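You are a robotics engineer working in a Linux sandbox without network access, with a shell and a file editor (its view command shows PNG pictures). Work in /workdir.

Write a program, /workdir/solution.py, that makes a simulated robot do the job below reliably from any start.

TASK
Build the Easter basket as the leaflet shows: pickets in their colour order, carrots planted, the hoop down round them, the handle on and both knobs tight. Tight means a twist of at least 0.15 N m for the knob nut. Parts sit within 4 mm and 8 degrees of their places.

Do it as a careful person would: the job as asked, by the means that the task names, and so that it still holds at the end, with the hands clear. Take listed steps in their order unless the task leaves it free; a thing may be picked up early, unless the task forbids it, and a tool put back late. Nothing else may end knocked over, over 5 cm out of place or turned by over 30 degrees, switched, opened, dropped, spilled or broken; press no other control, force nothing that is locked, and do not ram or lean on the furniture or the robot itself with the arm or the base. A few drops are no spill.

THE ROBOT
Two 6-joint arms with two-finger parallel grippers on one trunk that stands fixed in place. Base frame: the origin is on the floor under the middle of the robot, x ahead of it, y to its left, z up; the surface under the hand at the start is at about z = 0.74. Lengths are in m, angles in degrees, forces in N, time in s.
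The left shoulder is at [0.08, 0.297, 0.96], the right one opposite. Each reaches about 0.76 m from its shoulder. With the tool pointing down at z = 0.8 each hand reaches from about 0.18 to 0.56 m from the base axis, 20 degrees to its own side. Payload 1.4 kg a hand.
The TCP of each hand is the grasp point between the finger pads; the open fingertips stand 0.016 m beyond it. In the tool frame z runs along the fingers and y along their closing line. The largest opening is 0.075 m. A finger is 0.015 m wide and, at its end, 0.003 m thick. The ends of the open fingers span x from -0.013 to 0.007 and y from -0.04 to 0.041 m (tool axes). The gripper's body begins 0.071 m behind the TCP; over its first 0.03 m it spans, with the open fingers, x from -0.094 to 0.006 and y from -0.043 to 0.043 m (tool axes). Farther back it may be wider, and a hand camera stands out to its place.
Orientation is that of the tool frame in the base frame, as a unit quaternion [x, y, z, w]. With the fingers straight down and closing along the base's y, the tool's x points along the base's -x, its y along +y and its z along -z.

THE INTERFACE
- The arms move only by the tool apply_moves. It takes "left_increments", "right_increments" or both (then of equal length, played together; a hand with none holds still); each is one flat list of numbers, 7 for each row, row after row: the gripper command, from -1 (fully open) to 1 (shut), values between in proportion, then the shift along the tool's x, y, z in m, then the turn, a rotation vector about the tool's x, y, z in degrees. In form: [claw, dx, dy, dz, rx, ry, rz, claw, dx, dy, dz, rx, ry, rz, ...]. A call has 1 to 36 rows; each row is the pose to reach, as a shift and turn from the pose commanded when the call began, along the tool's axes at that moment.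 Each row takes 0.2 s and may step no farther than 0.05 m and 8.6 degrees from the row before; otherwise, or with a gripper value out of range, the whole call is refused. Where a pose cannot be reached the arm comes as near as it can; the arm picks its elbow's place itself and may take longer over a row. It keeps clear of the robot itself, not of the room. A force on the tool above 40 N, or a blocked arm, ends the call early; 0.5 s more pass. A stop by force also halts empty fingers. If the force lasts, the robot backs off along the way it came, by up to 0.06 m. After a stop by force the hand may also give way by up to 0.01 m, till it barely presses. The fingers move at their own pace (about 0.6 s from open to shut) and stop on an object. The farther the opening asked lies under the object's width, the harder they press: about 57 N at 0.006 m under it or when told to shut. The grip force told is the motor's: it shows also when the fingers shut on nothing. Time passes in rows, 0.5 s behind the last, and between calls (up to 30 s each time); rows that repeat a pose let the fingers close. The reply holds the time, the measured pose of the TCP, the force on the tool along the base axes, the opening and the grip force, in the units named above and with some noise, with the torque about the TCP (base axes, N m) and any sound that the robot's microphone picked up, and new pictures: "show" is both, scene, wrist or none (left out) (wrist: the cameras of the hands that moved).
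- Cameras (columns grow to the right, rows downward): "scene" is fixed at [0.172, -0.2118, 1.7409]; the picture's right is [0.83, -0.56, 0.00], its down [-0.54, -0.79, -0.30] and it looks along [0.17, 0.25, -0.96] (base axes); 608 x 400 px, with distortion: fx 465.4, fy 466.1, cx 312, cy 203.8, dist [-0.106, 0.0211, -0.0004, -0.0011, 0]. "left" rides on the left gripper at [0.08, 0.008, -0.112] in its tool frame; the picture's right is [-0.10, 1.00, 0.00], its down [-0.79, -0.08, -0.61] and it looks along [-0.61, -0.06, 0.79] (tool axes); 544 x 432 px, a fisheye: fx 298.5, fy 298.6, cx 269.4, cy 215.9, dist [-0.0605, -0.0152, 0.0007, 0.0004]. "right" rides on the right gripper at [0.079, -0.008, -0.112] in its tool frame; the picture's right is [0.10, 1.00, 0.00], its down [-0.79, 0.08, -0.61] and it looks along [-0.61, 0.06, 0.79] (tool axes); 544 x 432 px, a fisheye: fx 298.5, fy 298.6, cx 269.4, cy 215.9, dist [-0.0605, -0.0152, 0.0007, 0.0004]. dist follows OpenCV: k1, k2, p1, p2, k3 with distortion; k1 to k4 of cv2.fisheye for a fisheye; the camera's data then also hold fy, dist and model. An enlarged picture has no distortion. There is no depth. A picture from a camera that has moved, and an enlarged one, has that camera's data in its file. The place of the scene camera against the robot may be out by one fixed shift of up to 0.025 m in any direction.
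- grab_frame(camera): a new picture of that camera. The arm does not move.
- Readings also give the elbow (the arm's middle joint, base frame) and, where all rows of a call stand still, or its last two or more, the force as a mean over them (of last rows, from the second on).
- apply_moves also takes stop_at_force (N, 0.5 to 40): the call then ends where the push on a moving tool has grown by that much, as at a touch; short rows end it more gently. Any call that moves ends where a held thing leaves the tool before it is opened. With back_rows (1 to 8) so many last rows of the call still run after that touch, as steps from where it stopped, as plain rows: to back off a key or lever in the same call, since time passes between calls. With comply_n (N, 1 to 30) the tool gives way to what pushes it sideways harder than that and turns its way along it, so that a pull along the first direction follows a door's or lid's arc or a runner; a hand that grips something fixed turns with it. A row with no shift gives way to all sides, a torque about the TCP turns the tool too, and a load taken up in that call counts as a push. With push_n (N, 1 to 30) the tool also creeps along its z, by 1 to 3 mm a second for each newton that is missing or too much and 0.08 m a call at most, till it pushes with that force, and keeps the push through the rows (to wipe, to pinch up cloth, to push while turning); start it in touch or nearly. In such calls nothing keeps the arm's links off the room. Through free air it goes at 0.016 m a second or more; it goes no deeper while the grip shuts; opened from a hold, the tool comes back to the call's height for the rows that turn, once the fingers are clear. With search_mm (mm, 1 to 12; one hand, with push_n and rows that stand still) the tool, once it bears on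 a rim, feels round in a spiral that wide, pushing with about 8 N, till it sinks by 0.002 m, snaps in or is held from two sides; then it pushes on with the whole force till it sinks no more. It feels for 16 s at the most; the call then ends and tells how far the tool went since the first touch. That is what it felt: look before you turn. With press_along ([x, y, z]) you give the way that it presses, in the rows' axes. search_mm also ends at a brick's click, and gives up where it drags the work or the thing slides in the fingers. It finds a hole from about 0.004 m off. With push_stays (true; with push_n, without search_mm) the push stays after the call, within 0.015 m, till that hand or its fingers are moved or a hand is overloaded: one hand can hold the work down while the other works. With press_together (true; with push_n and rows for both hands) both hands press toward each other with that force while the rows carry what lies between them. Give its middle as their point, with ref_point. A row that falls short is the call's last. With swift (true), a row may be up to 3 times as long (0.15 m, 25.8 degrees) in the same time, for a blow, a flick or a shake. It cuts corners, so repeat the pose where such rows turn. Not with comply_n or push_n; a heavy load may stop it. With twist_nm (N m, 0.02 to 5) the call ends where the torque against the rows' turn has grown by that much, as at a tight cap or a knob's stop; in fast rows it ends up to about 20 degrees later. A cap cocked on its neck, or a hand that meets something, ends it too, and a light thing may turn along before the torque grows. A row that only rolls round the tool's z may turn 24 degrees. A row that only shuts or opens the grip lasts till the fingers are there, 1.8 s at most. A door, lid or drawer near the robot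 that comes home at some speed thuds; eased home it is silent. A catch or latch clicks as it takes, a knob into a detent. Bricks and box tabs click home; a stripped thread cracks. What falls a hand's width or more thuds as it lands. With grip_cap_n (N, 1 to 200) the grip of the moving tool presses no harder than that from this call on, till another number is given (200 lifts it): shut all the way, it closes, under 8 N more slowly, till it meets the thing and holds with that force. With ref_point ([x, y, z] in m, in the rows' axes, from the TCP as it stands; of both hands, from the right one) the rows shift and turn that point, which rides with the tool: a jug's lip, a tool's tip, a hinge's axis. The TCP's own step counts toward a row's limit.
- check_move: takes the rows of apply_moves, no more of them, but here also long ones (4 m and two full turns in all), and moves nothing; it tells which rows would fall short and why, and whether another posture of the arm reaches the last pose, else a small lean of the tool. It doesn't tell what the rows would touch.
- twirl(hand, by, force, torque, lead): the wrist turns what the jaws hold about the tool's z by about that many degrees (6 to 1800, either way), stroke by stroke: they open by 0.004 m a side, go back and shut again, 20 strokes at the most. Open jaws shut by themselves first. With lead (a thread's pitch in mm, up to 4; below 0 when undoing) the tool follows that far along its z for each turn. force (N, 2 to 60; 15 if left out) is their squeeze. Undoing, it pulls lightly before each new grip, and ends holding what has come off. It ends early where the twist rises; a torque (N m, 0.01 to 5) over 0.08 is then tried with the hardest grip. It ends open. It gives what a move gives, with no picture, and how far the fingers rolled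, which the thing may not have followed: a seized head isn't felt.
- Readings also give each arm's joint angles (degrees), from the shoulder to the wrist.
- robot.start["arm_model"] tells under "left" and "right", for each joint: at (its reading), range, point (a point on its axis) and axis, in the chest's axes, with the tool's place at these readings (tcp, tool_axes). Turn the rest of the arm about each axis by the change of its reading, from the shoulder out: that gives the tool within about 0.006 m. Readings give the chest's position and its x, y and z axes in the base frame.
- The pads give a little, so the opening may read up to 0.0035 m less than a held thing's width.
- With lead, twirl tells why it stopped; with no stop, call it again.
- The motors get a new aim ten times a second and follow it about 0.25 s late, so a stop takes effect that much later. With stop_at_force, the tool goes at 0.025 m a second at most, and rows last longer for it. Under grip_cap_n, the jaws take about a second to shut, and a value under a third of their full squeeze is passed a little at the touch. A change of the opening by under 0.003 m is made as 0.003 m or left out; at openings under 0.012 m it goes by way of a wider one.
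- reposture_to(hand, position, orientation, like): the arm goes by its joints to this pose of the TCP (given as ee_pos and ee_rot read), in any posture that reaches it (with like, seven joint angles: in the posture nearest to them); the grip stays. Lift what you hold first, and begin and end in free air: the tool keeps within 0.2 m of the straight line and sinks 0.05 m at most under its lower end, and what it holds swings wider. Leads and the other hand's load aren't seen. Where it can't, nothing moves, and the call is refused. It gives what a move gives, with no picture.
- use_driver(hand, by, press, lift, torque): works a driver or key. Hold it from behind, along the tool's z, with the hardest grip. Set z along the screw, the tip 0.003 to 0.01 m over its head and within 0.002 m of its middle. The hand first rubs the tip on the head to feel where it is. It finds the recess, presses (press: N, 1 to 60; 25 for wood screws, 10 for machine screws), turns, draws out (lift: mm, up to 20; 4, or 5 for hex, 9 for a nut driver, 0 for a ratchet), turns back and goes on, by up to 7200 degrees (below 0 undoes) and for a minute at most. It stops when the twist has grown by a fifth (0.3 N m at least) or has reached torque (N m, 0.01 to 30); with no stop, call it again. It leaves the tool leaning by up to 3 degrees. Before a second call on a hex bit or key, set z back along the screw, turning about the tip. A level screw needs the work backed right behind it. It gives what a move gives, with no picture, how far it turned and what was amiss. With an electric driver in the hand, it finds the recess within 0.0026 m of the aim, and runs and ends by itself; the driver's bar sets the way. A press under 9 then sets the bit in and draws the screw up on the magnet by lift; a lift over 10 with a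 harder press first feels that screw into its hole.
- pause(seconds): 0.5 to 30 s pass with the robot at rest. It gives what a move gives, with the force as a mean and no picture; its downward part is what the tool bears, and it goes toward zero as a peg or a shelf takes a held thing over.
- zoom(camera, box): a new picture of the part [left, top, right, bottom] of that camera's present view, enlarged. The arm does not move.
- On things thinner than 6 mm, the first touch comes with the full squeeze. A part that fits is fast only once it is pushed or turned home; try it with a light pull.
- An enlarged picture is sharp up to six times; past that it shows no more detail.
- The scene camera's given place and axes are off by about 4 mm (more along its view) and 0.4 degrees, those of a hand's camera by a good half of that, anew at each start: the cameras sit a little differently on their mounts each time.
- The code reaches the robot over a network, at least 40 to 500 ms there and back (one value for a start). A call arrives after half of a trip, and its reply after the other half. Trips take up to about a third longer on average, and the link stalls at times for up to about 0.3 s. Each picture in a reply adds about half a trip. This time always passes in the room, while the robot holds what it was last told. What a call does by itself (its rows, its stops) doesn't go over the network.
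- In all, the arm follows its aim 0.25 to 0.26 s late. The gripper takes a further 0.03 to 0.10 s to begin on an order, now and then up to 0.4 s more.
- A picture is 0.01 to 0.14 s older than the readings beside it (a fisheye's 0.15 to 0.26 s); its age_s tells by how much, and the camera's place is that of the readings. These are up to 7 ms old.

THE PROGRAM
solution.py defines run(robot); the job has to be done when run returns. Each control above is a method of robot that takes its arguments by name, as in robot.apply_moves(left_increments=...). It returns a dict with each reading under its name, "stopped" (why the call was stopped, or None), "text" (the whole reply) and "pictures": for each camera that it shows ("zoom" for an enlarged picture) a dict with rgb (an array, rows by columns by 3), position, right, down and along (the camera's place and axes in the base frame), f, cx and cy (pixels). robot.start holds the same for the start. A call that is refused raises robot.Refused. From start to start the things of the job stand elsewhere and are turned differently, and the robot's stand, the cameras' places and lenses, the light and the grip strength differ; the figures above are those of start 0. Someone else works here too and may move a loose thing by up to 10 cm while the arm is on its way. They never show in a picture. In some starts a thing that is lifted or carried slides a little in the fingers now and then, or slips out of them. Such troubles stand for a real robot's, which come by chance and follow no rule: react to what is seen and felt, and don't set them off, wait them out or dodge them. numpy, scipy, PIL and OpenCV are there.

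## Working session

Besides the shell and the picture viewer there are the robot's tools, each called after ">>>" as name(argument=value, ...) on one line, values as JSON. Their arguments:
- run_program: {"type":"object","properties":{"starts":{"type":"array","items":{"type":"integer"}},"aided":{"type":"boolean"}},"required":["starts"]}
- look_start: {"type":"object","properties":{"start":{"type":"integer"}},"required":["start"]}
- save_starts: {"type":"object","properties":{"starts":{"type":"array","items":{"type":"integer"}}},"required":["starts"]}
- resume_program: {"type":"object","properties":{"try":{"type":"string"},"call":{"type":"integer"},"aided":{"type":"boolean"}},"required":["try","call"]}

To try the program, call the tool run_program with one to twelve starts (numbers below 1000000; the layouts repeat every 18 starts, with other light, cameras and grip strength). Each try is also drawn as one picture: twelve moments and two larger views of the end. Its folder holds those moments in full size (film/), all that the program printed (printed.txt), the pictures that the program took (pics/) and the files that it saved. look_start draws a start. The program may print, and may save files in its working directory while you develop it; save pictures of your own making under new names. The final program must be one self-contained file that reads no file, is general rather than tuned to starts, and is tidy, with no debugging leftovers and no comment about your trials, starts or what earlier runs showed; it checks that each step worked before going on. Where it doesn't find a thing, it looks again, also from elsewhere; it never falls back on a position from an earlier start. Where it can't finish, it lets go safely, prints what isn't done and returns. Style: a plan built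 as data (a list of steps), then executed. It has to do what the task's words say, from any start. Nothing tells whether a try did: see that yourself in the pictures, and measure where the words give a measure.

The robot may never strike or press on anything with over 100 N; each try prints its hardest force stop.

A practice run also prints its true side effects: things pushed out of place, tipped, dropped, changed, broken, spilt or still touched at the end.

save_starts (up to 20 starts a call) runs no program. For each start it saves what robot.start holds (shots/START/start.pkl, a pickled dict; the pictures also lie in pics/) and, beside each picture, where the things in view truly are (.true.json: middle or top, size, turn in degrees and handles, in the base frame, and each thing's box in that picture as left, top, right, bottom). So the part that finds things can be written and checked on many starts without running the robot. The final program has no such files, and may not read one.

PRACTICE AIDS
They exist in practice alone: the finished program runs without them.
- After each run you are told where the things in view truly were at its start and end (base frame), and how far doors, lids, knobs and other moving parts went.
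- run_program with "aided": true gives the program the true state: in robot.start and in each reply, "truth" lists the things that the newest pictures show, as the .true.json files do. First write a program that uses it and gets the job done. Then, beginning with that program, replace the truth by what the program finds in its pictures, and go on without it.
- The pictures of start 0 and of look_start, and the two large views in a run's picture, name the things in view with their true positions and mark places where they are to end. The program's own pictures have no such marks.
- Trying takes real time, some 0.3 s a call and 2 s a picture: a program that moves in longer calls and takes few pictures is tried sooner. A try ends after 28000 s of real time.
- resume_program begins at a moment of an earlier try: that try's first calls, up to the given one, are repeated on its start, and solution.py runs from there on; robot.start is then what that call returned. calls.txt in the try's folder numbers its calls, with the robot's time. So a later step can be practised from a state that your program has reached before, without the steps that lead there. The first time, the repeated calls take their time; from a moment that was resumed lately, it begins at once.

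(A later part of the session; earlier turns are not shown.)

View /workdir/v/s.png

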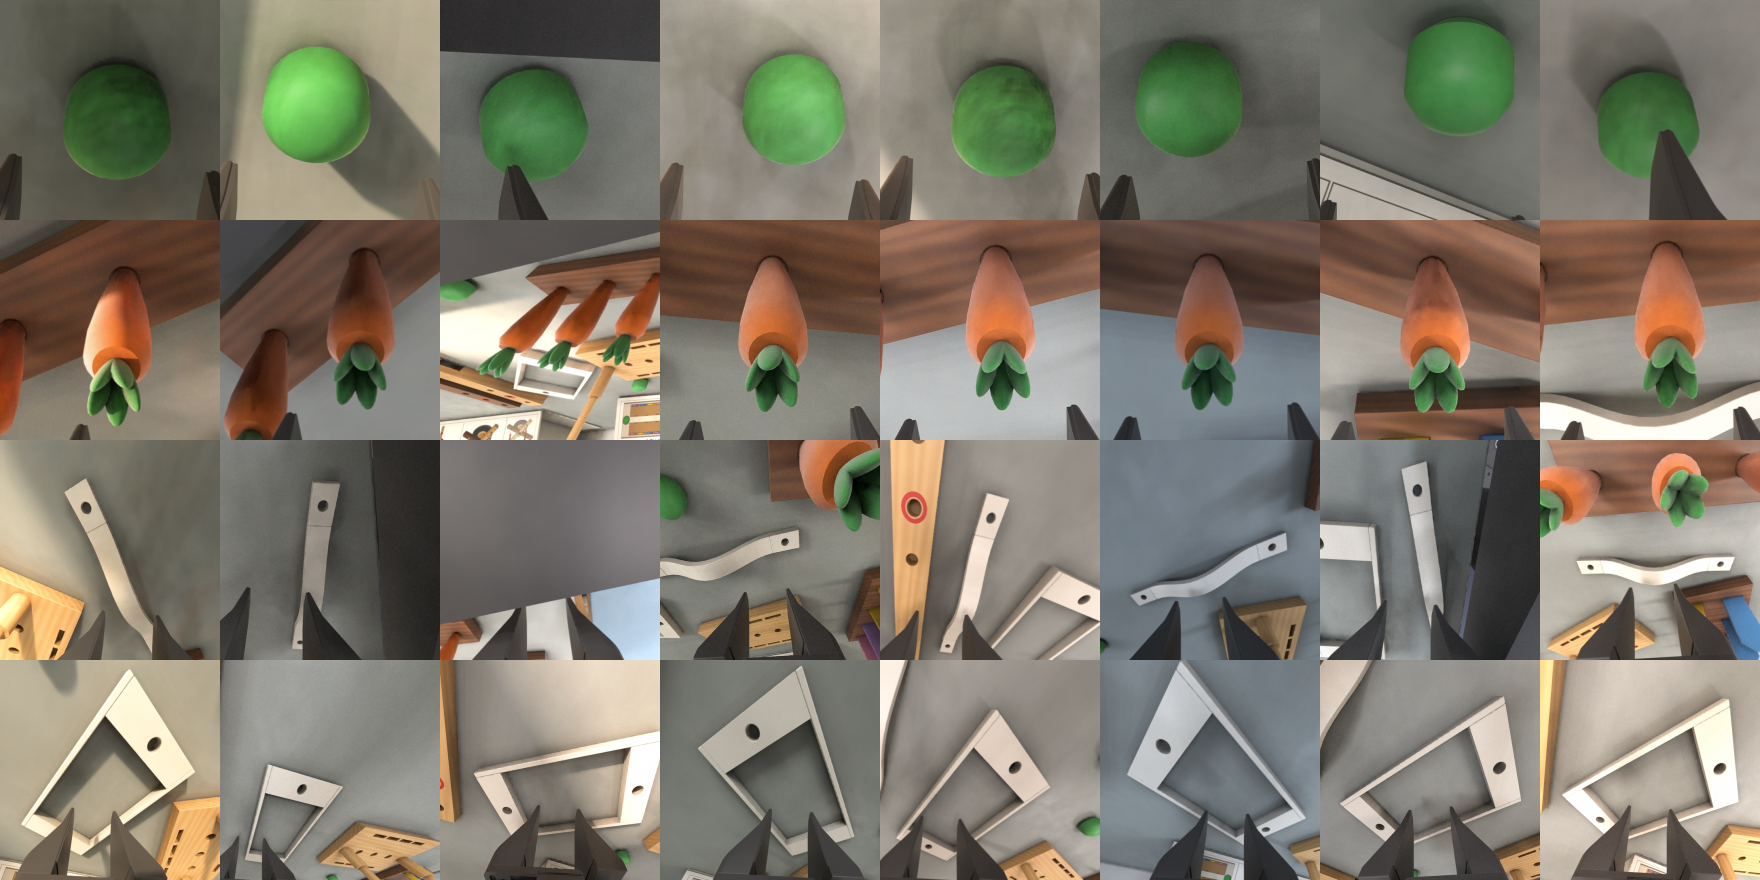

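```bash
cd /workdir && ls . src dev && wc -l src/*.py dev/*.py && cat src/a_geometry.py src/b_parts.py
```

```text
.:
build.sh
dev
pics
runs
sheet.py
shots
solution.py
src
start0
v

dev:
a1.py
a2.py
a3.py
a4.py
b1.py
b2.py
b3.py
c1.py
c2.py
c3.py
c4.py
cal.pkl
cam0.py
d1.py
dv.py
e1.py
e2.py
e3.py
e4.py
f1.py
f2.py
f3.py
g1.py
h1.py
h2.py
h3.py
h4.py
h5.py
h6.py
kin0.py
probe.npy
rec.py
setup.py
x1.py
x2.py
x3.py
x4.py
x5.py
xlib.py

src:
a_geometry.py
b_parts.py
c_sight.py
d_arm.py
e_belief.py
f_cell.py
   202 src/a_geometry.py
    73 src/b_parts.py
   260 src/c_sight.py
    52 src/d_arm.py
   175 src/e_belief.py
   218 src/f_cell.py
    16 dev/a1.py
     4 dev/a2.py
    16 dev/a3.py
    20 dev/a4.py
    13 dev/b1.py
    21 dev/b2.py
    19 dev/b3.py
    20 dev/c1.py
    46 dev/c2.py
    13 dev/c3.py
    47 dev/c4.py
    23 dev/cam0.py
    16 dev/d1.py
    37 dev/dv.py
    21 dev/e1.py
    29 dev/e2.py
    30 dev/e3.py
    48 dev/e4.py
    21 dev/f1.py
    21 dev/f2.py
    25 dev/f3.py
    10 dev/g1.py
    11 dev/h1.py
     7 dev/h2.py
     6 dev/h3.py
    17 dev/h4.py
    15 dev/h5.py
    16 dev/h6.py
    23 dev/kin0.py
    43 dev/rec.py
    37 dev/setup.py
    61 dev/x1.py
    28 dev/x2.py
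    95 dev/x3.py
    42 dev/x4.py
    16 dev/x5.py
    44 dev/xlib.py
  1957 total
import functools
import itertools

import cv2
import numpy as np
from scipy.linalg import block_diag
from scipy.spatial import ConvexHull
from scipy.spatial.transform import Rotation

MM = 1e-3
DEG = np.pi / 180
TABLE = 0.74
HANDS = ("left", "right")


# ---------------------------------------------------------------- poses

def pose(rotation=None, position=None):
    out = np.eye(4)
    if rotation is not None:
        out[:3, :3] = rotation
    if position is not None:
        out[:3, 3] = position
    return out


def shift(x=0.0, y=0.0, z=0.0):
    return pose(None, (x, y, z))


def turn(vector):
    return cv2.Rodrigues(np.asarray(vector, float))[0]


def turn_vector(rotation):
    return Rotation.from_matrix(rotation).as_rotvec()


def about(axis, degrees):
    return pose(turn(np.eye(3)["xyz".index(axis)] * degrees * DEG))


def inverse(a):
    return pose(a[:3, :3].T, -a[:3, :3].T @ a[:3, 3])


def carry(a, points):
    return np.asarray(points) @ a[:3, :3].T + a[:3, 3]


def nudged(a, step):
    """The pose a, shifted by step[:3] and turned by step[3:] in its own axes."""
    return a @ pose(turn(step[3:]), step[:3])


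def gap(a, b):
    """The step that nudges a into b."""
    d = inverse(a) @ b
    return np.r_[d[:3, 3], turn_vector(d[:3, :3])]


def blend(a, b, part):
    return nudged(a, gap(a, b) * part)


def lying(x, y, yaw, z=TABLE):
    return shift(x, y, z) @ about("z", yaw)


def yaw_of(a):
    return np.arctan2(a[1, 0], a[0, 0]) / DEG


def lean_of(a):
    return np.arccos(np.clip(a[2, 2], -1, 1)) / DEG


def wrapped(degrees, period=360):
    return (degrees + period / 2) % period - period / 2


def unit(v):
    return v / (np.linalg.norm(v, axis=-1, keepdims=True) + 1e-12)


# ---------------------------------------------------------------- shapes

def block(x, y, z):
    return np.array(list(itertools.product(x, y, z)), float)


def ring(radius, z, x=0.0, y=0.0, n=24):
    a = np.arange(n) * 2 * np.pi / n
    return np.c_[x + radius * np.cos(a), y + radius * np.sin(a), np.full(n, float(z))]


def lathe(profile, x=0.0, y=0.0, n=24):
    return np.vstack([ring(r, z, x, y, n) for r, z in profile])


def extruded(outline, y0, y1):
    return np.array([(x, y, z) for x, z in outline for y in (y0, y1)], float)


def rectangle(x, y, z, length, width):
    corners = ((-1, -1), (1, -1), (1, 1), (-1, 1))
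    return np.array([(x + i * length / 2, y + j * width / 2, z) for i, j in corners])


class Solid:
    """A convex piece of one paint, from its corners in mm."""

    def __init__(self, paint, corners):
        self.paint = paint
        hull = ConvexHull(corners * MM)
        self.corners = hull.points[hull.vertices]
        self.planes = np.unique(hull.equations.round(6), axis=0)
        self.middle = (self.corners.min(0) + self.corners.max(0)) / 2
        self.radius = np.linalg.norm(self.corners - self.middle, axis=1).max()
        self.faces, self.edges = hull.points[hull.simplices], []
        normals = hull.equations[:, :3]
        for i, (face, others) in enumerate(zip(hull.simplices, hull.neighbors)):
            for k, j in enumerate(others):
                if i < j and normals[i] @ normals[j] < 0.99999:
                    self.edges.append((*hull.points[np.delete(face, k)], normals[i], normals[j]))

    def distance(self, points):
        return (points @ self.planes[:, :3].T + self.planes[:, 3]).max(-1)

    def crossing(self, eye, rays, grown):
        """Where the lines eye + t * rays enter and leave the solid, grown by that much."""
        rate = rays @ self.planes[:, :3].T
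        t = (grown - self.planes[:, :3] @ eye - self.planes[:, 3]) / np.where(abs(rate) < 1e-9, 1e-9, rate)
        return np.where(rate < 0, t, -np.inf).max(1), np.where(rate >= 0, t, np.inf).min(1)


class Shape:
    """A rigid thing: convex solids, and the rims of upright holes (corners in mm, anticlockwise)."""

    def __init__(self, solids, holes=(), spacing=3 * MM):
        self.solids = solids
        rows = []
        for solid in solids:
            for a, b, left, right in solid.edges:
                rows += [(p, unit(b - a), left, right, solid, False) for p in self._along(a, b, spacing)]
        for solid, rim in holes:
            for a, b in zip(rim * MM, np.roll(rim, -1, 0) * MM):
                wall = np.cross((0, 0, 1), unit(b - a))
                rows += [(p, unit(b - a), (0, 0, 1), wall, solid, True) for p in self._along(a, b, spacing)]
        self.point, self.tangent, self.face, self.other = (np.array([r[k] for r in rows], float) for k in range(4))
        self.owner = np.array([solids.index(r[4]) for r in rows])
        self.rim = np.array([r[5] for r in rows])
        self.paint = np.array([r[4].paint for r in rows])
        self.exposed = np.ones(len(rows), bool)
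        for k, solid in enumerate(solids):
            self.exposed &= (self.owner == k) | (solid.distance(self.point) > 0.2 * MM)
        self.corners = np.vstack([s.corners for s in solids])
        self.middle = (self.corners.min(0) + self.corners.max(0)) / 2

    @staticmethod
    def _along(a, b, spacing):
        n = max(1, round(np.linalg.norm(b - a) / spacing))
        return a + np.outer((np.arange(n) + 0.5) / n, b - a)

    def skin(self):
        """Points all over the surface, about 4 mm apart."""
        points = [self.corners]
        for a, b, c in (face for solid in self.solids for face in solid.faces):
            n = int(max(np.linalg.norm(b - a), np.linalg.norm(c - a)) / (4 * MM)) + 1
            u, v = np.nonzero(np.add.outer(np.arange(n + 1), np.arange(n + 1)) <= n)
            points.append(a + np.outer(u, b - a) / n + np.outer(v, c - a) / n)
        points = np.vstack(points)
        return points[np.unique(np.floor(points / (4 * MM)), axis=0, return_index=True)[1]]

    def outline(self, eye):
        """The edge samples that can show against something else, as seen from eye."""
        sight = unit(eye - self.point)
        a, b = (self.face * sight).sum(1), (self.other * sight).sum(1)
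        index = np.flatnonzero(self.exposed & np.where(self.rim, a > 0.25, a * b < 0))
        outward = np.where(self.rim[index, None], self.other[index], self.face[index] + self.other[index])
        across = unit(np.cross(self.tangent[index], sight[index]))
        return index, across * np.sign((across * outward).sum(1))[:, None]


class Body:
    """Shapes that move together, each at its place in the body's axes."""

    def __init__(self, parts):
        planes = [s.planes @ inverse(at) for shape, at in parts for s in shape.solids]
        self.planes = np.vstack(planes).astype(np.float32)
        self.first = np.cumsum([0] + [len(p) for p in planes[:-1]])
        self.corners = np.vstack([carry(at, shape.corners) for shape, at in parts])
        self.low, self.high = self.corners.min(0), self.corners.max(0)

    def clearance(self, at, cloud, enough=30 * MM, floor=TABLE):
        """How far the body at that pose stays from the cloud's points and the table."""
        lowest = (self.corners @ at[2, :3]).min() + at[2, 3]
        points = carry(inverse(at), cloud[cloud[:, 2] > lowest - enough])
        points = points[((points > self.low - enough) & (points < self.high + enough)).all(1)]
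        distances = self.planes[:, :3] @ points.T.astype(np.float32) + self.planes[:, 3:]
        return min(np.maximum.reduceat(distances, self.first).min(initial=enough), lowest - floor)


# ---------------------------------------------------------------- the kit (mm)

PLATE, SLOT_DEPTH = 18.0, 12.0
POST_X, SHOULDER, POST_TOP, STUD_TOP = 78.0, 62.5, 133.0, 151.0
ROW_Y, SLOT_X, HOLE_X = 43.0, (-46.5, -15.5, 15.5, 46.5), (-40.0, 0.0, 40.0)
PICKET_LENGTH = 91.0
COLOURS = ("pink", "yellow", "blue", "lilac")


def base_shape(PLATE=PLATE, SHOULDER=SHOULDER, POST_TOP=POST_TOP, r0=8.5, r1=5.2, r2=3, sl=25.8, sw=5.7, hr=6, ry=ROW_Y, px=POST_X, top=STUD_TOP, pitch=31, hx=40):
    plate = Solid("wood", block((-92, 92), (-54, 54), (0, PLATE)))
    solids = [plate]
    for x in (-px, px):
        solids += [Solid("wood", lathe(((r0, PLATE), (r0, SHOULDER)), x)),
                   Solid("wood", lathe(((r1, SHOULDER), (r1, POST_TOP)), x)),
                   Solid("brass", lathe(((r2, POST_TOP), (r2, top - 1), (r2 - 1, top)), x))]
    holes = [(plate, rectangle(x * pitch, y, PLATE, sl, sw)) for x in (-1.5, -0.5, 0.5, 1.5) for y in (-ry, ry)]
    return Shape(solids, holes + [(plate, ring(hr, PLATE, x, n=16)) for x in (-hx, 0, hx)])


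def picket_shape(colour, sh=77.3, w=12.5, t=2.5, L=PICKET_LENGTH):
    outline = ((-w, 0), (w, 0), (w, sh), (0, L), (-w, sh))
    return Shape([Solid(colour, extruded(outline, -t, t))], spacing=1.5 * MM)


def hoop_shape(hr=5.9, iw=47, ix=64.2, px=POST_X):
    ends = [Solid("white", block((s * ix, s * 92), (-iw, iw), (0, 14))) for s in (-1, 1)]
    rails = [Solid("white", block((-92, 92), (s * iw, s * 51.5), (0, 14))) for s in (-1, 1)]
    return Shape(ends + rails, [(end, ring(hr, 14, s * px)) for end, s in zip(ends, (-1, 1))])


def handle_shape(t=5, hr=3.65, fx=62, power=2):
    ends = [Solid("white", block((s * fx, s * 92), (-9, 9), (0, t))) for s in (-1, 1)]
    xs = np.linspace(-fx, fx, 17)
    zs = (34 - t) * np.cos(xs / fx * np.pi / 2).clip(0) ** power
    arch = [Solid("white", extruded(((a, c), (b, d), (a, c + t), (b, d + t)), -9, 9))
            for a, b, c, d in zip(xs, xs[1:], zs, zs[1:])]
    return Shape(ends + arch, [(end, ring(hr, t, s * POST_X)) for end, s in zip(ends, (-1, 1))])


def nut_shape(r0=9, r1=13, z1=6, r2=13.5, z2=13, r3=11, z3=19, r4=6):
    return Shape([Solid("green", lathe(((r0, 0), (r1, z1), (r2, z2), (r3, z3), (r4, 23)), n=32))], spacing=1.5 * MM)


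def carrot_shape(r0=4, r1=7, z1=20, r2=10, z2=45, z3=65, r4=8, z4=75, r3=11.5):
    body = Solid("carrot", lathe(((r0, 0), (r1, z1), (r2, z2), (r3, z3), (r4, z4))))
    shape = Shape([body, Solid("green", lathe(((5, z4), (11, 92), (11, 103)), n=10))], spacing=2 * MM)
    shape.exposed &= shape.paint == "carrot"
    return shape


def rack_shape(length, width, height=19.0):
    return Shape([Solid("rack", block((-length / 2, length / 2), (-width / 2, width / 2), (0, height)))])


@functools.lru_cache(maxsize=None)
def hand_shape(opening):
    """The fingers at an opening in mm, the gripper's body, the wrist and the camera, in tool axes."""
    knee, waist, root = ((-21, -4, 0, 5), (6, -10.5, 0, 7.5)), (-48, -28, 2.7, 14), (-48, -60, 4, 24)
    pieces = (((-3, 16, 0, 2.8), (6, 16, 0, 2.8), *knee),
              (*knee, waist, root, (6, -50, 3, 24), (6, -60, 4, 24)),
              (waist, root, (-72, -42, 3, 20), (-96, -47, 4, 24), (-96, -60, 4, 24)))
    corners = [np.array([(x, side * (opening / 2 + y), z) for x, z, *ys in piece for y in ys])
               for side in (-1, 1) for piece in pieces]
    wide = max(opening / 2 + 24, 37)
    corners += [block((-96, 6), (-wide, wide), (-71, -60)), block((-94, 6), (-43, 43), (-101, -71)),
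                lathe(((38, -205), (38, -101)), -44, n=8), block((-10, 70), (-12, 12), (-140, -112)),
                block((68, 104), (-24, 24), (-140, -114))]
    shape = Shape([Solid("finger", c) for c in corners], spacing=2.5 * MM)
    shape.exposed &= (shape.point[:, 2] > -36 * MM) & (shape.point[:, 0] > -45 * MM)
    return shape
```

```bash
cd /workdir && cat src/c_sight.py src/d_arm.py
```

```text
# ---------------------------------------------------------------- pictures

# Paint: middle of (log red/green, log blue/green) against the table's, its spread, and the range of log brightness.
PAINTS = {
    "wood": ((0.24, -0.35), (0.07, 0.10), (-0.45, 0.8)),
    "brass": ((0.20, -0.60), (0.10, 0.22), (-0.9, 1.0)),
    "rack": ((0.31, -0.17), (0.08, 0.08), (-1.2, -0.1)),
    "carrot": ((0.60, -0.42), (0.13, 0.22), (-0.9, 0.6)),
    "green": ((-0.52, -0.44), (0.18, 0.18), (-1.2, 0.5)),
    "blue": ((-0.42, 0.35), (0.12, 0.12), (-0.7, 0.8)),
    "yellow": ((0.19, -1.05), (0.10, 0.28), (-0.7, 0.8)),
    "pink": ((0.45, 0.19), (0.11, 0.08), (-0.7, 0.8)),
    "lilac": ((0.22, 0.39), (0.08, 0.11), (-0.7, 0.8)),
    "white": ((0.04, -0.02), (0.05, 0.06), (0.28, 1.5)),
    "finger": ((0.04, 0.03), (0.08, 0.08), (-2.0, -0.5)),
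}
DIRECTIONS = 12


def tones(rgb):
    light = np.log(rgb + 6.0)
    return np.stack([light[..., 0] - light[..., 1], light[..., 2] - light[..., 1], light.mean(-1)], -1)


def misfit(tone, paint, shade=0.0):
    """How many spreads a tone lies from a paint; shade admits faces that are that much darker."""
    middle, spread, (dark, bright) = PAINTS[paint]
    light = np.maximum(dark - shade - tone[..., 2], 0) + np.maximum(tone[..., 2] - bright, 0)
    return np.sqrt((((tone[..., :2] - middle) / spread) ** 2).sum(-1) + (light / 0.08) ** 2)


def sampled(image, pixels):
    flat = pixels.astype(np.float32).reshape(-1, pixels.shape[-2], 2)
    out = cv2.remap(image, flat, None, cv2.INTER_LINEAR, borderMode=cv2.BORDER_REPLICATE)
    return out.reshape(pixels.shape[:-1] + image.shape[2:])


class Lens:
    def __init__(self, picture):
        self.focal = np.array([picture["f"], picture.get("fy", picture["f"])], float)
        self.centre = np.array([picture["cx"], picture["cy"]], float)
        self.model, self.dist = picture.get("model"), picture.get("dist")
        self.size = np.array(picture["rgb"].shape[1::-1])
        u, _, v = np.linalg.svd(np.array([picture["right"], picture["down"], picture["along"]]).T)
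        self.told = pose(u @ v, picture["position"])

    def project(self, points):
        x, y, z, k = points[..., 0], points[..., 1], points[..., 2], self.dist
        if self.model == "fisheye":
            r = np.hypot(x, y) + 1e-12
            angle = np.minimum(np.arctan2(r, z), 1.3)
            a2 = angle * angle
            scale = angle * (1 + a2 * (k[0] + a2 * (k[1] + a2 * (k[2] + a2 * k[3])))) / r
            u, v = x * scale, y * scale
        else:
            u, v = x / np.maximum(z, 1e-3), y / np.maximum(z, 1e-3)
            if self.model:
                r2 = np.minimum(u * u + v * v, 2.0)
                scale = 1 + r2 * (k[0] + r2 * (k[1] + r2 * k[4]))
                u, v = (u * scale + 2 * k[2] * u * v + k[3] * (r2 + 2 * u * u),
                        v * scale + k[2] * (r2 + 2 * v * v) + 2 * k[3] * u * v)
        return np.stack([u, v], -1) * self.focal + self.centre

    def shows(self, points, border=3):
        pixels = self.project(points)
        inside = ((pixels > border) & (pixels < self.size - 1 - border)).all(-1)
        return inside & (points[..., 2] > 0.53 * np.linalg.norm(points, axis=-1))


class View(Lens):
    def __init__(self, camera, picture, balance):
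        super().__init__(picture)
        self.camera, self.balance = camera, balance
        self.rgb = cv2.GaussianBlur(picture["rgb"].astype(np.float32), (0, 0), 0.7)
        self.tone = (tones(self.rgb) - balance).astype(np.float32)
        self._painted, self._borders = {}, {}

    def painted(self, paint):
        if paint not in self._painted:
            self._painted[paint] = (1 / (1 + (misfit(self.tone, paint) / 2.2) ** 6)).astype(np.float32)
        return self._painted[paint]

    def borders(self, paint, reach):
        """For each direction, how near a pixel is to a border of that paint facing that way (half size)."""
        if (paint, reach) not in self._borders:
            smooth = cv2.GaussianBlur(self.painted(paint), (0, 0), 1.0)
            dx, dy = (cv2.Sobel(smooth, cv2.CV_32F, *d, scale=-1 / 8) for d in ((1, 0), (0, 1)))
            strength = np.hypot(dx, dy) + 1e-6
            disc = cv2.getStructuringElement(cv2.MORPH_ELLIPSE, (reach // 2 * 2 + 1,) * 2)
            maps = []
            for a in np.arange(DIRECTIONS) * 2 * np.pi / DIRECTIONS:
                facing = np.clip(((dx * float(np.cos(a)) + dy * float(np.sin(a))) / strength - 0.75) * 6, 0, 1)
                edge = cv2.dilate(np.minimum(strength * 7, 1) * facing, np.ones((2, 2), np.uint8))[::2, ::2]
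                edge = cv2.GaussianBlur(cv2.dilate(edge, disc), (0, 0), 0.3 + reach / 4)
                maps.append(np.pad(edge, 1))
            self._borders[paint, reach] = np.array(maps)
        return self._borders[paint, reach]


def table_tone(picture):
    """The commonest greyish tone on the work area."""
    lens = Lens(picture)
    grid = np.stack(np.meshgrid(np.arange(0.25, 0.6, 0.012), np.arange(-0.3, 0.25, 0.012), [TABLE]), -1)
    points = carry(inverse(lens.told), grid.reshape(-1, 3))
    image = cv2.GaussianBlur(picture["rgb"].astype(np.float32), (0, 0), 1.0)
    found = tones(sampled(image, lens.project(points[lens.shows(points)])))
    found = found[(found[:, 2] > np.log(62)) & (abs(found[:, :2] - (0, -0.04)) < 0.17).all(1)]
    if len(found) < 30:
        return np.array([0.0, -0.04, 4.65])
    near = np.linalg.norm((found[:, None] - found) / (0.03, 0.03, 0.15), axis=-1) < 1
    return found[near[near.sum(1).argmax()]].mean(0)


# ---------------------------------------------------------------- fitting shapes to pictures

class Outline:
    """The samples of a shape's outline that a view should show, with the shape at `place` in its axes.

    `others` may hide it: each is a shape, its pose, and whether that is given in the first shape's axes.
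    """

    def __init__(self, view, shape, place, others, limit, margin=1.5 * MM):
        index, outward = shape.outline(inverse(place)[:3, 3])
        points = carry(place, shape.point[index])
        keep = view.shows(points)
        self.whole = len(index)
        for k, (other, at, rides) in enumerate([(shape, place, False), *others]):
            at = place @ at if rides else at
            keep[keep] = self._free(shape, index[keep], points[keep], other, at, margin if k else None)
        self.count = int(keep.sum())
        chosen = np.flatnonzero(keep)
        if self.count > limit:
            chosen = chosen[np.sort(np.random.default_rng(0).permutation(self.count)[:limit])]
        index, outward = index[chosen], outward[chosen]
        self.point, self.paint, self.rim = shape.point[index], shape.paint[index], shape.rim[index]
        self.owner, self.face = shape.owner[index], shape.face[index]
        self.pixel = view.project(carry(place, self.point))
        along = unit(view.project(carry(place, self.point + 0.1 * MM * shape.tangent[index])) - self.pixel)
        normal = along[:, ::-1] * (1, -1)
        out = view.project(carry(place, self.point + 0.1 * MM * outward)) - self.pixel
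        self.normal = normal * np.sign((normal * out).sum(1))[:, None]
        self.scale = np.linalg.norm(out, axis=1) / (0.1 * MM)
        moved = [view.project(carry(nudged(place, step), self.point)) - self.pixel for step in np.eye(6) * 1e-5]
        self.slope = (np.stack(moved, -1) * self.normal[..., None]).sum(1) / 1e-5

    @staticmethod
    def _free(shape, index, points, other, at, margin):
        """Not behind the other shape, nor in front of the same paint."""
        back = inverse(at)
        eye, rays = back[:3, 3], points @ back[:3, :3].T
        length = np.linalg.norm(rays, axis=1)
        free = np.ones(len(index), bool)
        for k, solid in enumerate(other.solids):
            to = solid.middle - eye
            near = np.flatnonzero(to @ to - (rays @ to / length) ** 2 < (solid.radius + 6 * MM) ** 2)
            if margin is None:
                near = near[shape.owner[index[near]] != k]
            if len(near):
                enter, leave = solid.crossing(eye, rays[near], 0.3 * MM if margin is None else margin)
                hides = (enter < 1 - (1 * MM + 2 * (margin or 0)) / length[near]) & (enter > 0)
                blends = (shape.paint[index[near]] == solid.paint) & ~shape.rim[index[near]] & (leave > 1)
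                free[near[(enter < leave) & (hides | blends)]] = False
        return free

    def doubt(self, spread):
        return np.sqrt(np.maximum((self.slope @ spread * self.slope).sum(1), 1e-9))

    def candidates(self, view, reach):
        """Along each sample's normal: where colour steps lie (pixels), and how well each suits its paint."""
        steps = np.arange(-reach - 3, reach + 4)
        lines = self.pixel[:, None] + self.normal[:, None] * steps[:, None]
        side = (self.normal[:, ::-1] * (1, -1))[:, None]
        colour = np.mean([sampled(view.rgb, lines + k * side) for k in (-1.5, 0, 1.5)], axis=0)
        change = colour[:, 2:] - colour[:, :-2]
        change = np.sqrt(((change - 0.5 * change.mean(-1, keepdims=True)) ** 2).sum(-1))
        before, here, after = change[:, 1:-3], change[:, 2:-2], change[:, 3:-1]
        offset = steps[3:-3] + 0.5 * (before - after) / np.minimum(before - 2 * here + after, -1e-6)
        tone = tones(colour) - view.balance
        inner, outer = tone[:, :-6], tone[:, 6:]
        contrast = np.linalg.norm((inner - outer) * (1.5, 1.5, 1), axis=-1)
        score = ((here >= before) & (here > after)) * np.clip((contrast - 0.05) / 0.15, 0, 1)
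        score = score * np.clip(here / (change.max(1, keepdims=True) * 0.25 + 2.5), 0, 1)
        for paint in set(self.paint):
            rows = self.paint == paint
            shade = np.where(self.rim[rows], 0.2, 0.75)[:, None]
            better = misfit(outer[rows], paint) - misfit(inner[rows], paint)
            score[rows] *= np.clip(0.3 + better / 2, 0.03, 1) / (1 + (misfit(inner[rows], paint, shade) / 3.5) ** 4)
        return np.where(score > 0, offset, 0), score


class Fit:
    """A shape's pose in a camera's axes, and what the picture alone tells of a further nudge."""

    def __init__(self, place, information=None, pull=None, share=0.0, count=0, seen=0.0):
        self.place, self.information, self.pull = place, information, pull
        self.share, self.count, self.seen = share, count, seen


def search(view, shape, guess, spread, others, rng):
    """Coarse poses of a shape whose place is too unsure for its edges to be followed."""
    outline = Outline(view, shape, guess, others, 120)
    if outline.count < 8:
        return [guess]
    doubt = np.percentile(outline.doubt(spread), 75)
    if doubt < 3:
        return [guess]
    values, axes = np.linalg.eigh(spread)
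    root = axes * np.sqrt(np.maximum(values, 0))
    bins = np.round(np.arctan2(outline.normal[:, 1], outline.normal[:, 0]) / (2 * np.pi) * DIRECTIONS)
    bins = bins.astype(int) % DIRECTIONS
    draws, width = rng.normal(size=(1500, 6)) * 1.2, 0.35
    for reach in [r for r in (16, 8, 4) if r < doubt * 0.7] + [2, 2]:
        steps = draws @ root.T
        points = Rotation.from_rotvec(steps[:, 3:]).as_matrix() @ outline.point.T + steps[:, :3, None]
        cell = np.rint(view.project(carry(guess, points.transpose(0, 2, 1))) / 2).astype(int) + 1
        score = -0.004 * (draws ** 2).sum(1)
        for paint in set(outline.paint):
            maps, rows = view.borders(paint, reach), outline.paint == paint
            u, v = (np.clip(cell[:, rows, k], 0, maps.shape[2 - k] - 1) for k in (0, 1))
            score += maps[bins[rows], v, u].sum(1) / len(bins)
        best = draws[np.argsort(-score)[:25]]
        width = min(width, 0.7 * reach / doubt)
        noise = rng.normal(size=(700, 6)) * width * rng.choice((0.5, 1, 2.5), (700, 1))
        draws = np.vstack([best, best[rng.integers(0, 25, 700)] + noise])
    starts = [best[0]]
    for draw in best[1:]:
        if len(starts) < 2 and np.abs(outline.slope @ root @ (draw - starts[0])).mean() > 4:
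            starts.append(draw)
    return [nudged(guess, root @ draw) for draw in starts]


def follow(view, shape, start, guess, spread, others):
    """Pull the shape's outline onto the picture's edges."""
    place, prior = start, np.linalg.inv(spread + np.eye(6) * 1e-12)
    for reach, widths in ((12, (5, 4, 3, 2.5)), (7, (2.5, 2, 1.5)), (4, (1.5, 1.2, 1, 1))):
        outline = Outline(view, shape, place, others, 450)
        if outline.count < 8:
            return Fit(place)
        offset, score = outline.candidates(view, reach)
        variance = (0.5 ** 2 + (0.12 * MM * outline.scale) ** 2) * max(1, len(score) / 60)
        home, step = gap(place, guess), np.zeros(6)
        for width in widths:
            width = np.hypot(width, 0.12 * MM * outline.scale)[:, None]
            like = score * np.exp(-0.5 * ((offset - (outline.slope @ step)[:, None]) / width) ** 2)
            weight = like / (like.sum(1, keepdims=True) + 0.15) / variance[:, None]
            information = outline.slope.T * weight.sum(1) @ outline.slope
            pull = outline.slope.T @ (weight * offset).sum(1)
            step = np.linalg.solve(information + prior, pull + prior @ home)
        place = nudged(place, step)
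    fit = Fit(place, information, pull - information @ step, np.minimum(like.max(1) * 1.5, 1).mean(),
              outline.count, outline.count / outline.whole)
    fit.outline, fit.like = outline, like
    return fit


def track(view, shape, guess, spread, others=()):
    starts = search(view, shape, guess, spread, others, np.random.default_rng(1))
    return max((follow(view, shape, s, guess, spread, others) for s in starts), key=lambda fit: fit.share)


# ---------------------------------------------------------------- the arms' geometry

SHOULDER_AT = {"left": np.array([0.06, 0.3, 0.96]), "right": np.array([0.06, -0.3, 0.96])}
UPPER_ARM, FOREARM, FOREARM_BEND = 0.264, np.hypot(0.245, 0.06), np.arctan2(0.245, 0.06) / DEG
WRIST_LINK, HAND_LENGTH, CRANK = 0.074, 0.1663, 0.044
JOINT_LOW = np.array([-140, -88, 90 - FOREARM_BEND + 8, -88, -88, -118])
JOINT_HIGH = np.array([140, 118, 175, 88, 88, 118])
DOWN = pose(np.diag([-1.0, 1.0, -1.0]))


def grasp_frame(yaw=0.0, tilt=0.0):
    """Fingers down, the camera looking toward `yaw`, the tips then swung forward by `tilt`."""
    return about("z", yaw) @ about("y", -tilt) @ DOWN


def links(hand, q):
    """The frames of the six joints and of the tool, at joint angles q (degrees)."""
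    steps = (pose(None, SHOULDER_AT[hand]) @ about("z", q[0]), shift(0.02) @ about("y", q[1]),
             shift(z=UPPER_ARM) @ about("y", q[2] - 90), shift(0.245, 0, 0.06) @ about("y", q[3] - 90),
             shift(z=-WRIST_LINK) @ about("x", q[4]), about("z", q[5]), shift(-CRANK, 0, -HAND_LENGTH) @ DOWN)
    return list(itertools.accumulate(steps, np.matmul))


def tool_at(hand, q):
    return links(hand, q)[-1]


def joints_for(hand, tools):
    """Joint angles for one tool pose or a stack of them; too far a pose gives an elbow under its limit."""
    x, y, z, p = (tools[..., :3, k] for k in range(4))
    wrist = p - HAND_LENGTH * z - CRANK * x - SHOULDER_AT[hand]
    swing = np.arctan2(wrist[..., 1], wrist[..., 0])
    out = np.stack([np.cos(swing), np.sin(swing), 0 * swing], -1)
    side = np.stack([-np.sin(swing), np.cos(swing), 0 * swing], -1)
    pitch = np.arctan2(-(z * out).sum(-1), -z[..., 2])
    r = np.hypot(wrist[..., 0], wrist[..., 1]) - 0.02 + WRIST_LINK * np.sin(pitch)
    h = wrist[..., 2] + WRIST_LINK * np.cos(pitch)
    cosine = (r * r + h * h - UPPER_ARM ** 2 - FOREARM ** 2) / (2 * UPPER_ARM * FOREARM)
    bend = np.arccos(np.clip(cosine, -1, 1))
    shoulder = np.arctan2(r, h) - np.arctan2(FOREARM * np.sin(bend), UPPER_ARM + FOREARM * np.cos(bend))
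    elbow = bend + (90 - FOREARM_BEND) * DEG
    q = [swing, shoulder, elbow - np.maximum(cosine - 1, 0), pitch + np.pi - shoulder - elbow,
         np.arcsin(np.clip((z * side).sum(-1), -1, 1)), np.arctan2(-(x * side).sum(-1), (y * side).sum(-1))]
    return np.stack(q, -1) / DEG


def slack_of(hand, tools):
    """Degrees left to the nearest joint limit."""
    q = joints_for(hand, tools)
    return np.minimum(q - JOINT_LOW, JOINT_HIGH - q).min(-1)
```

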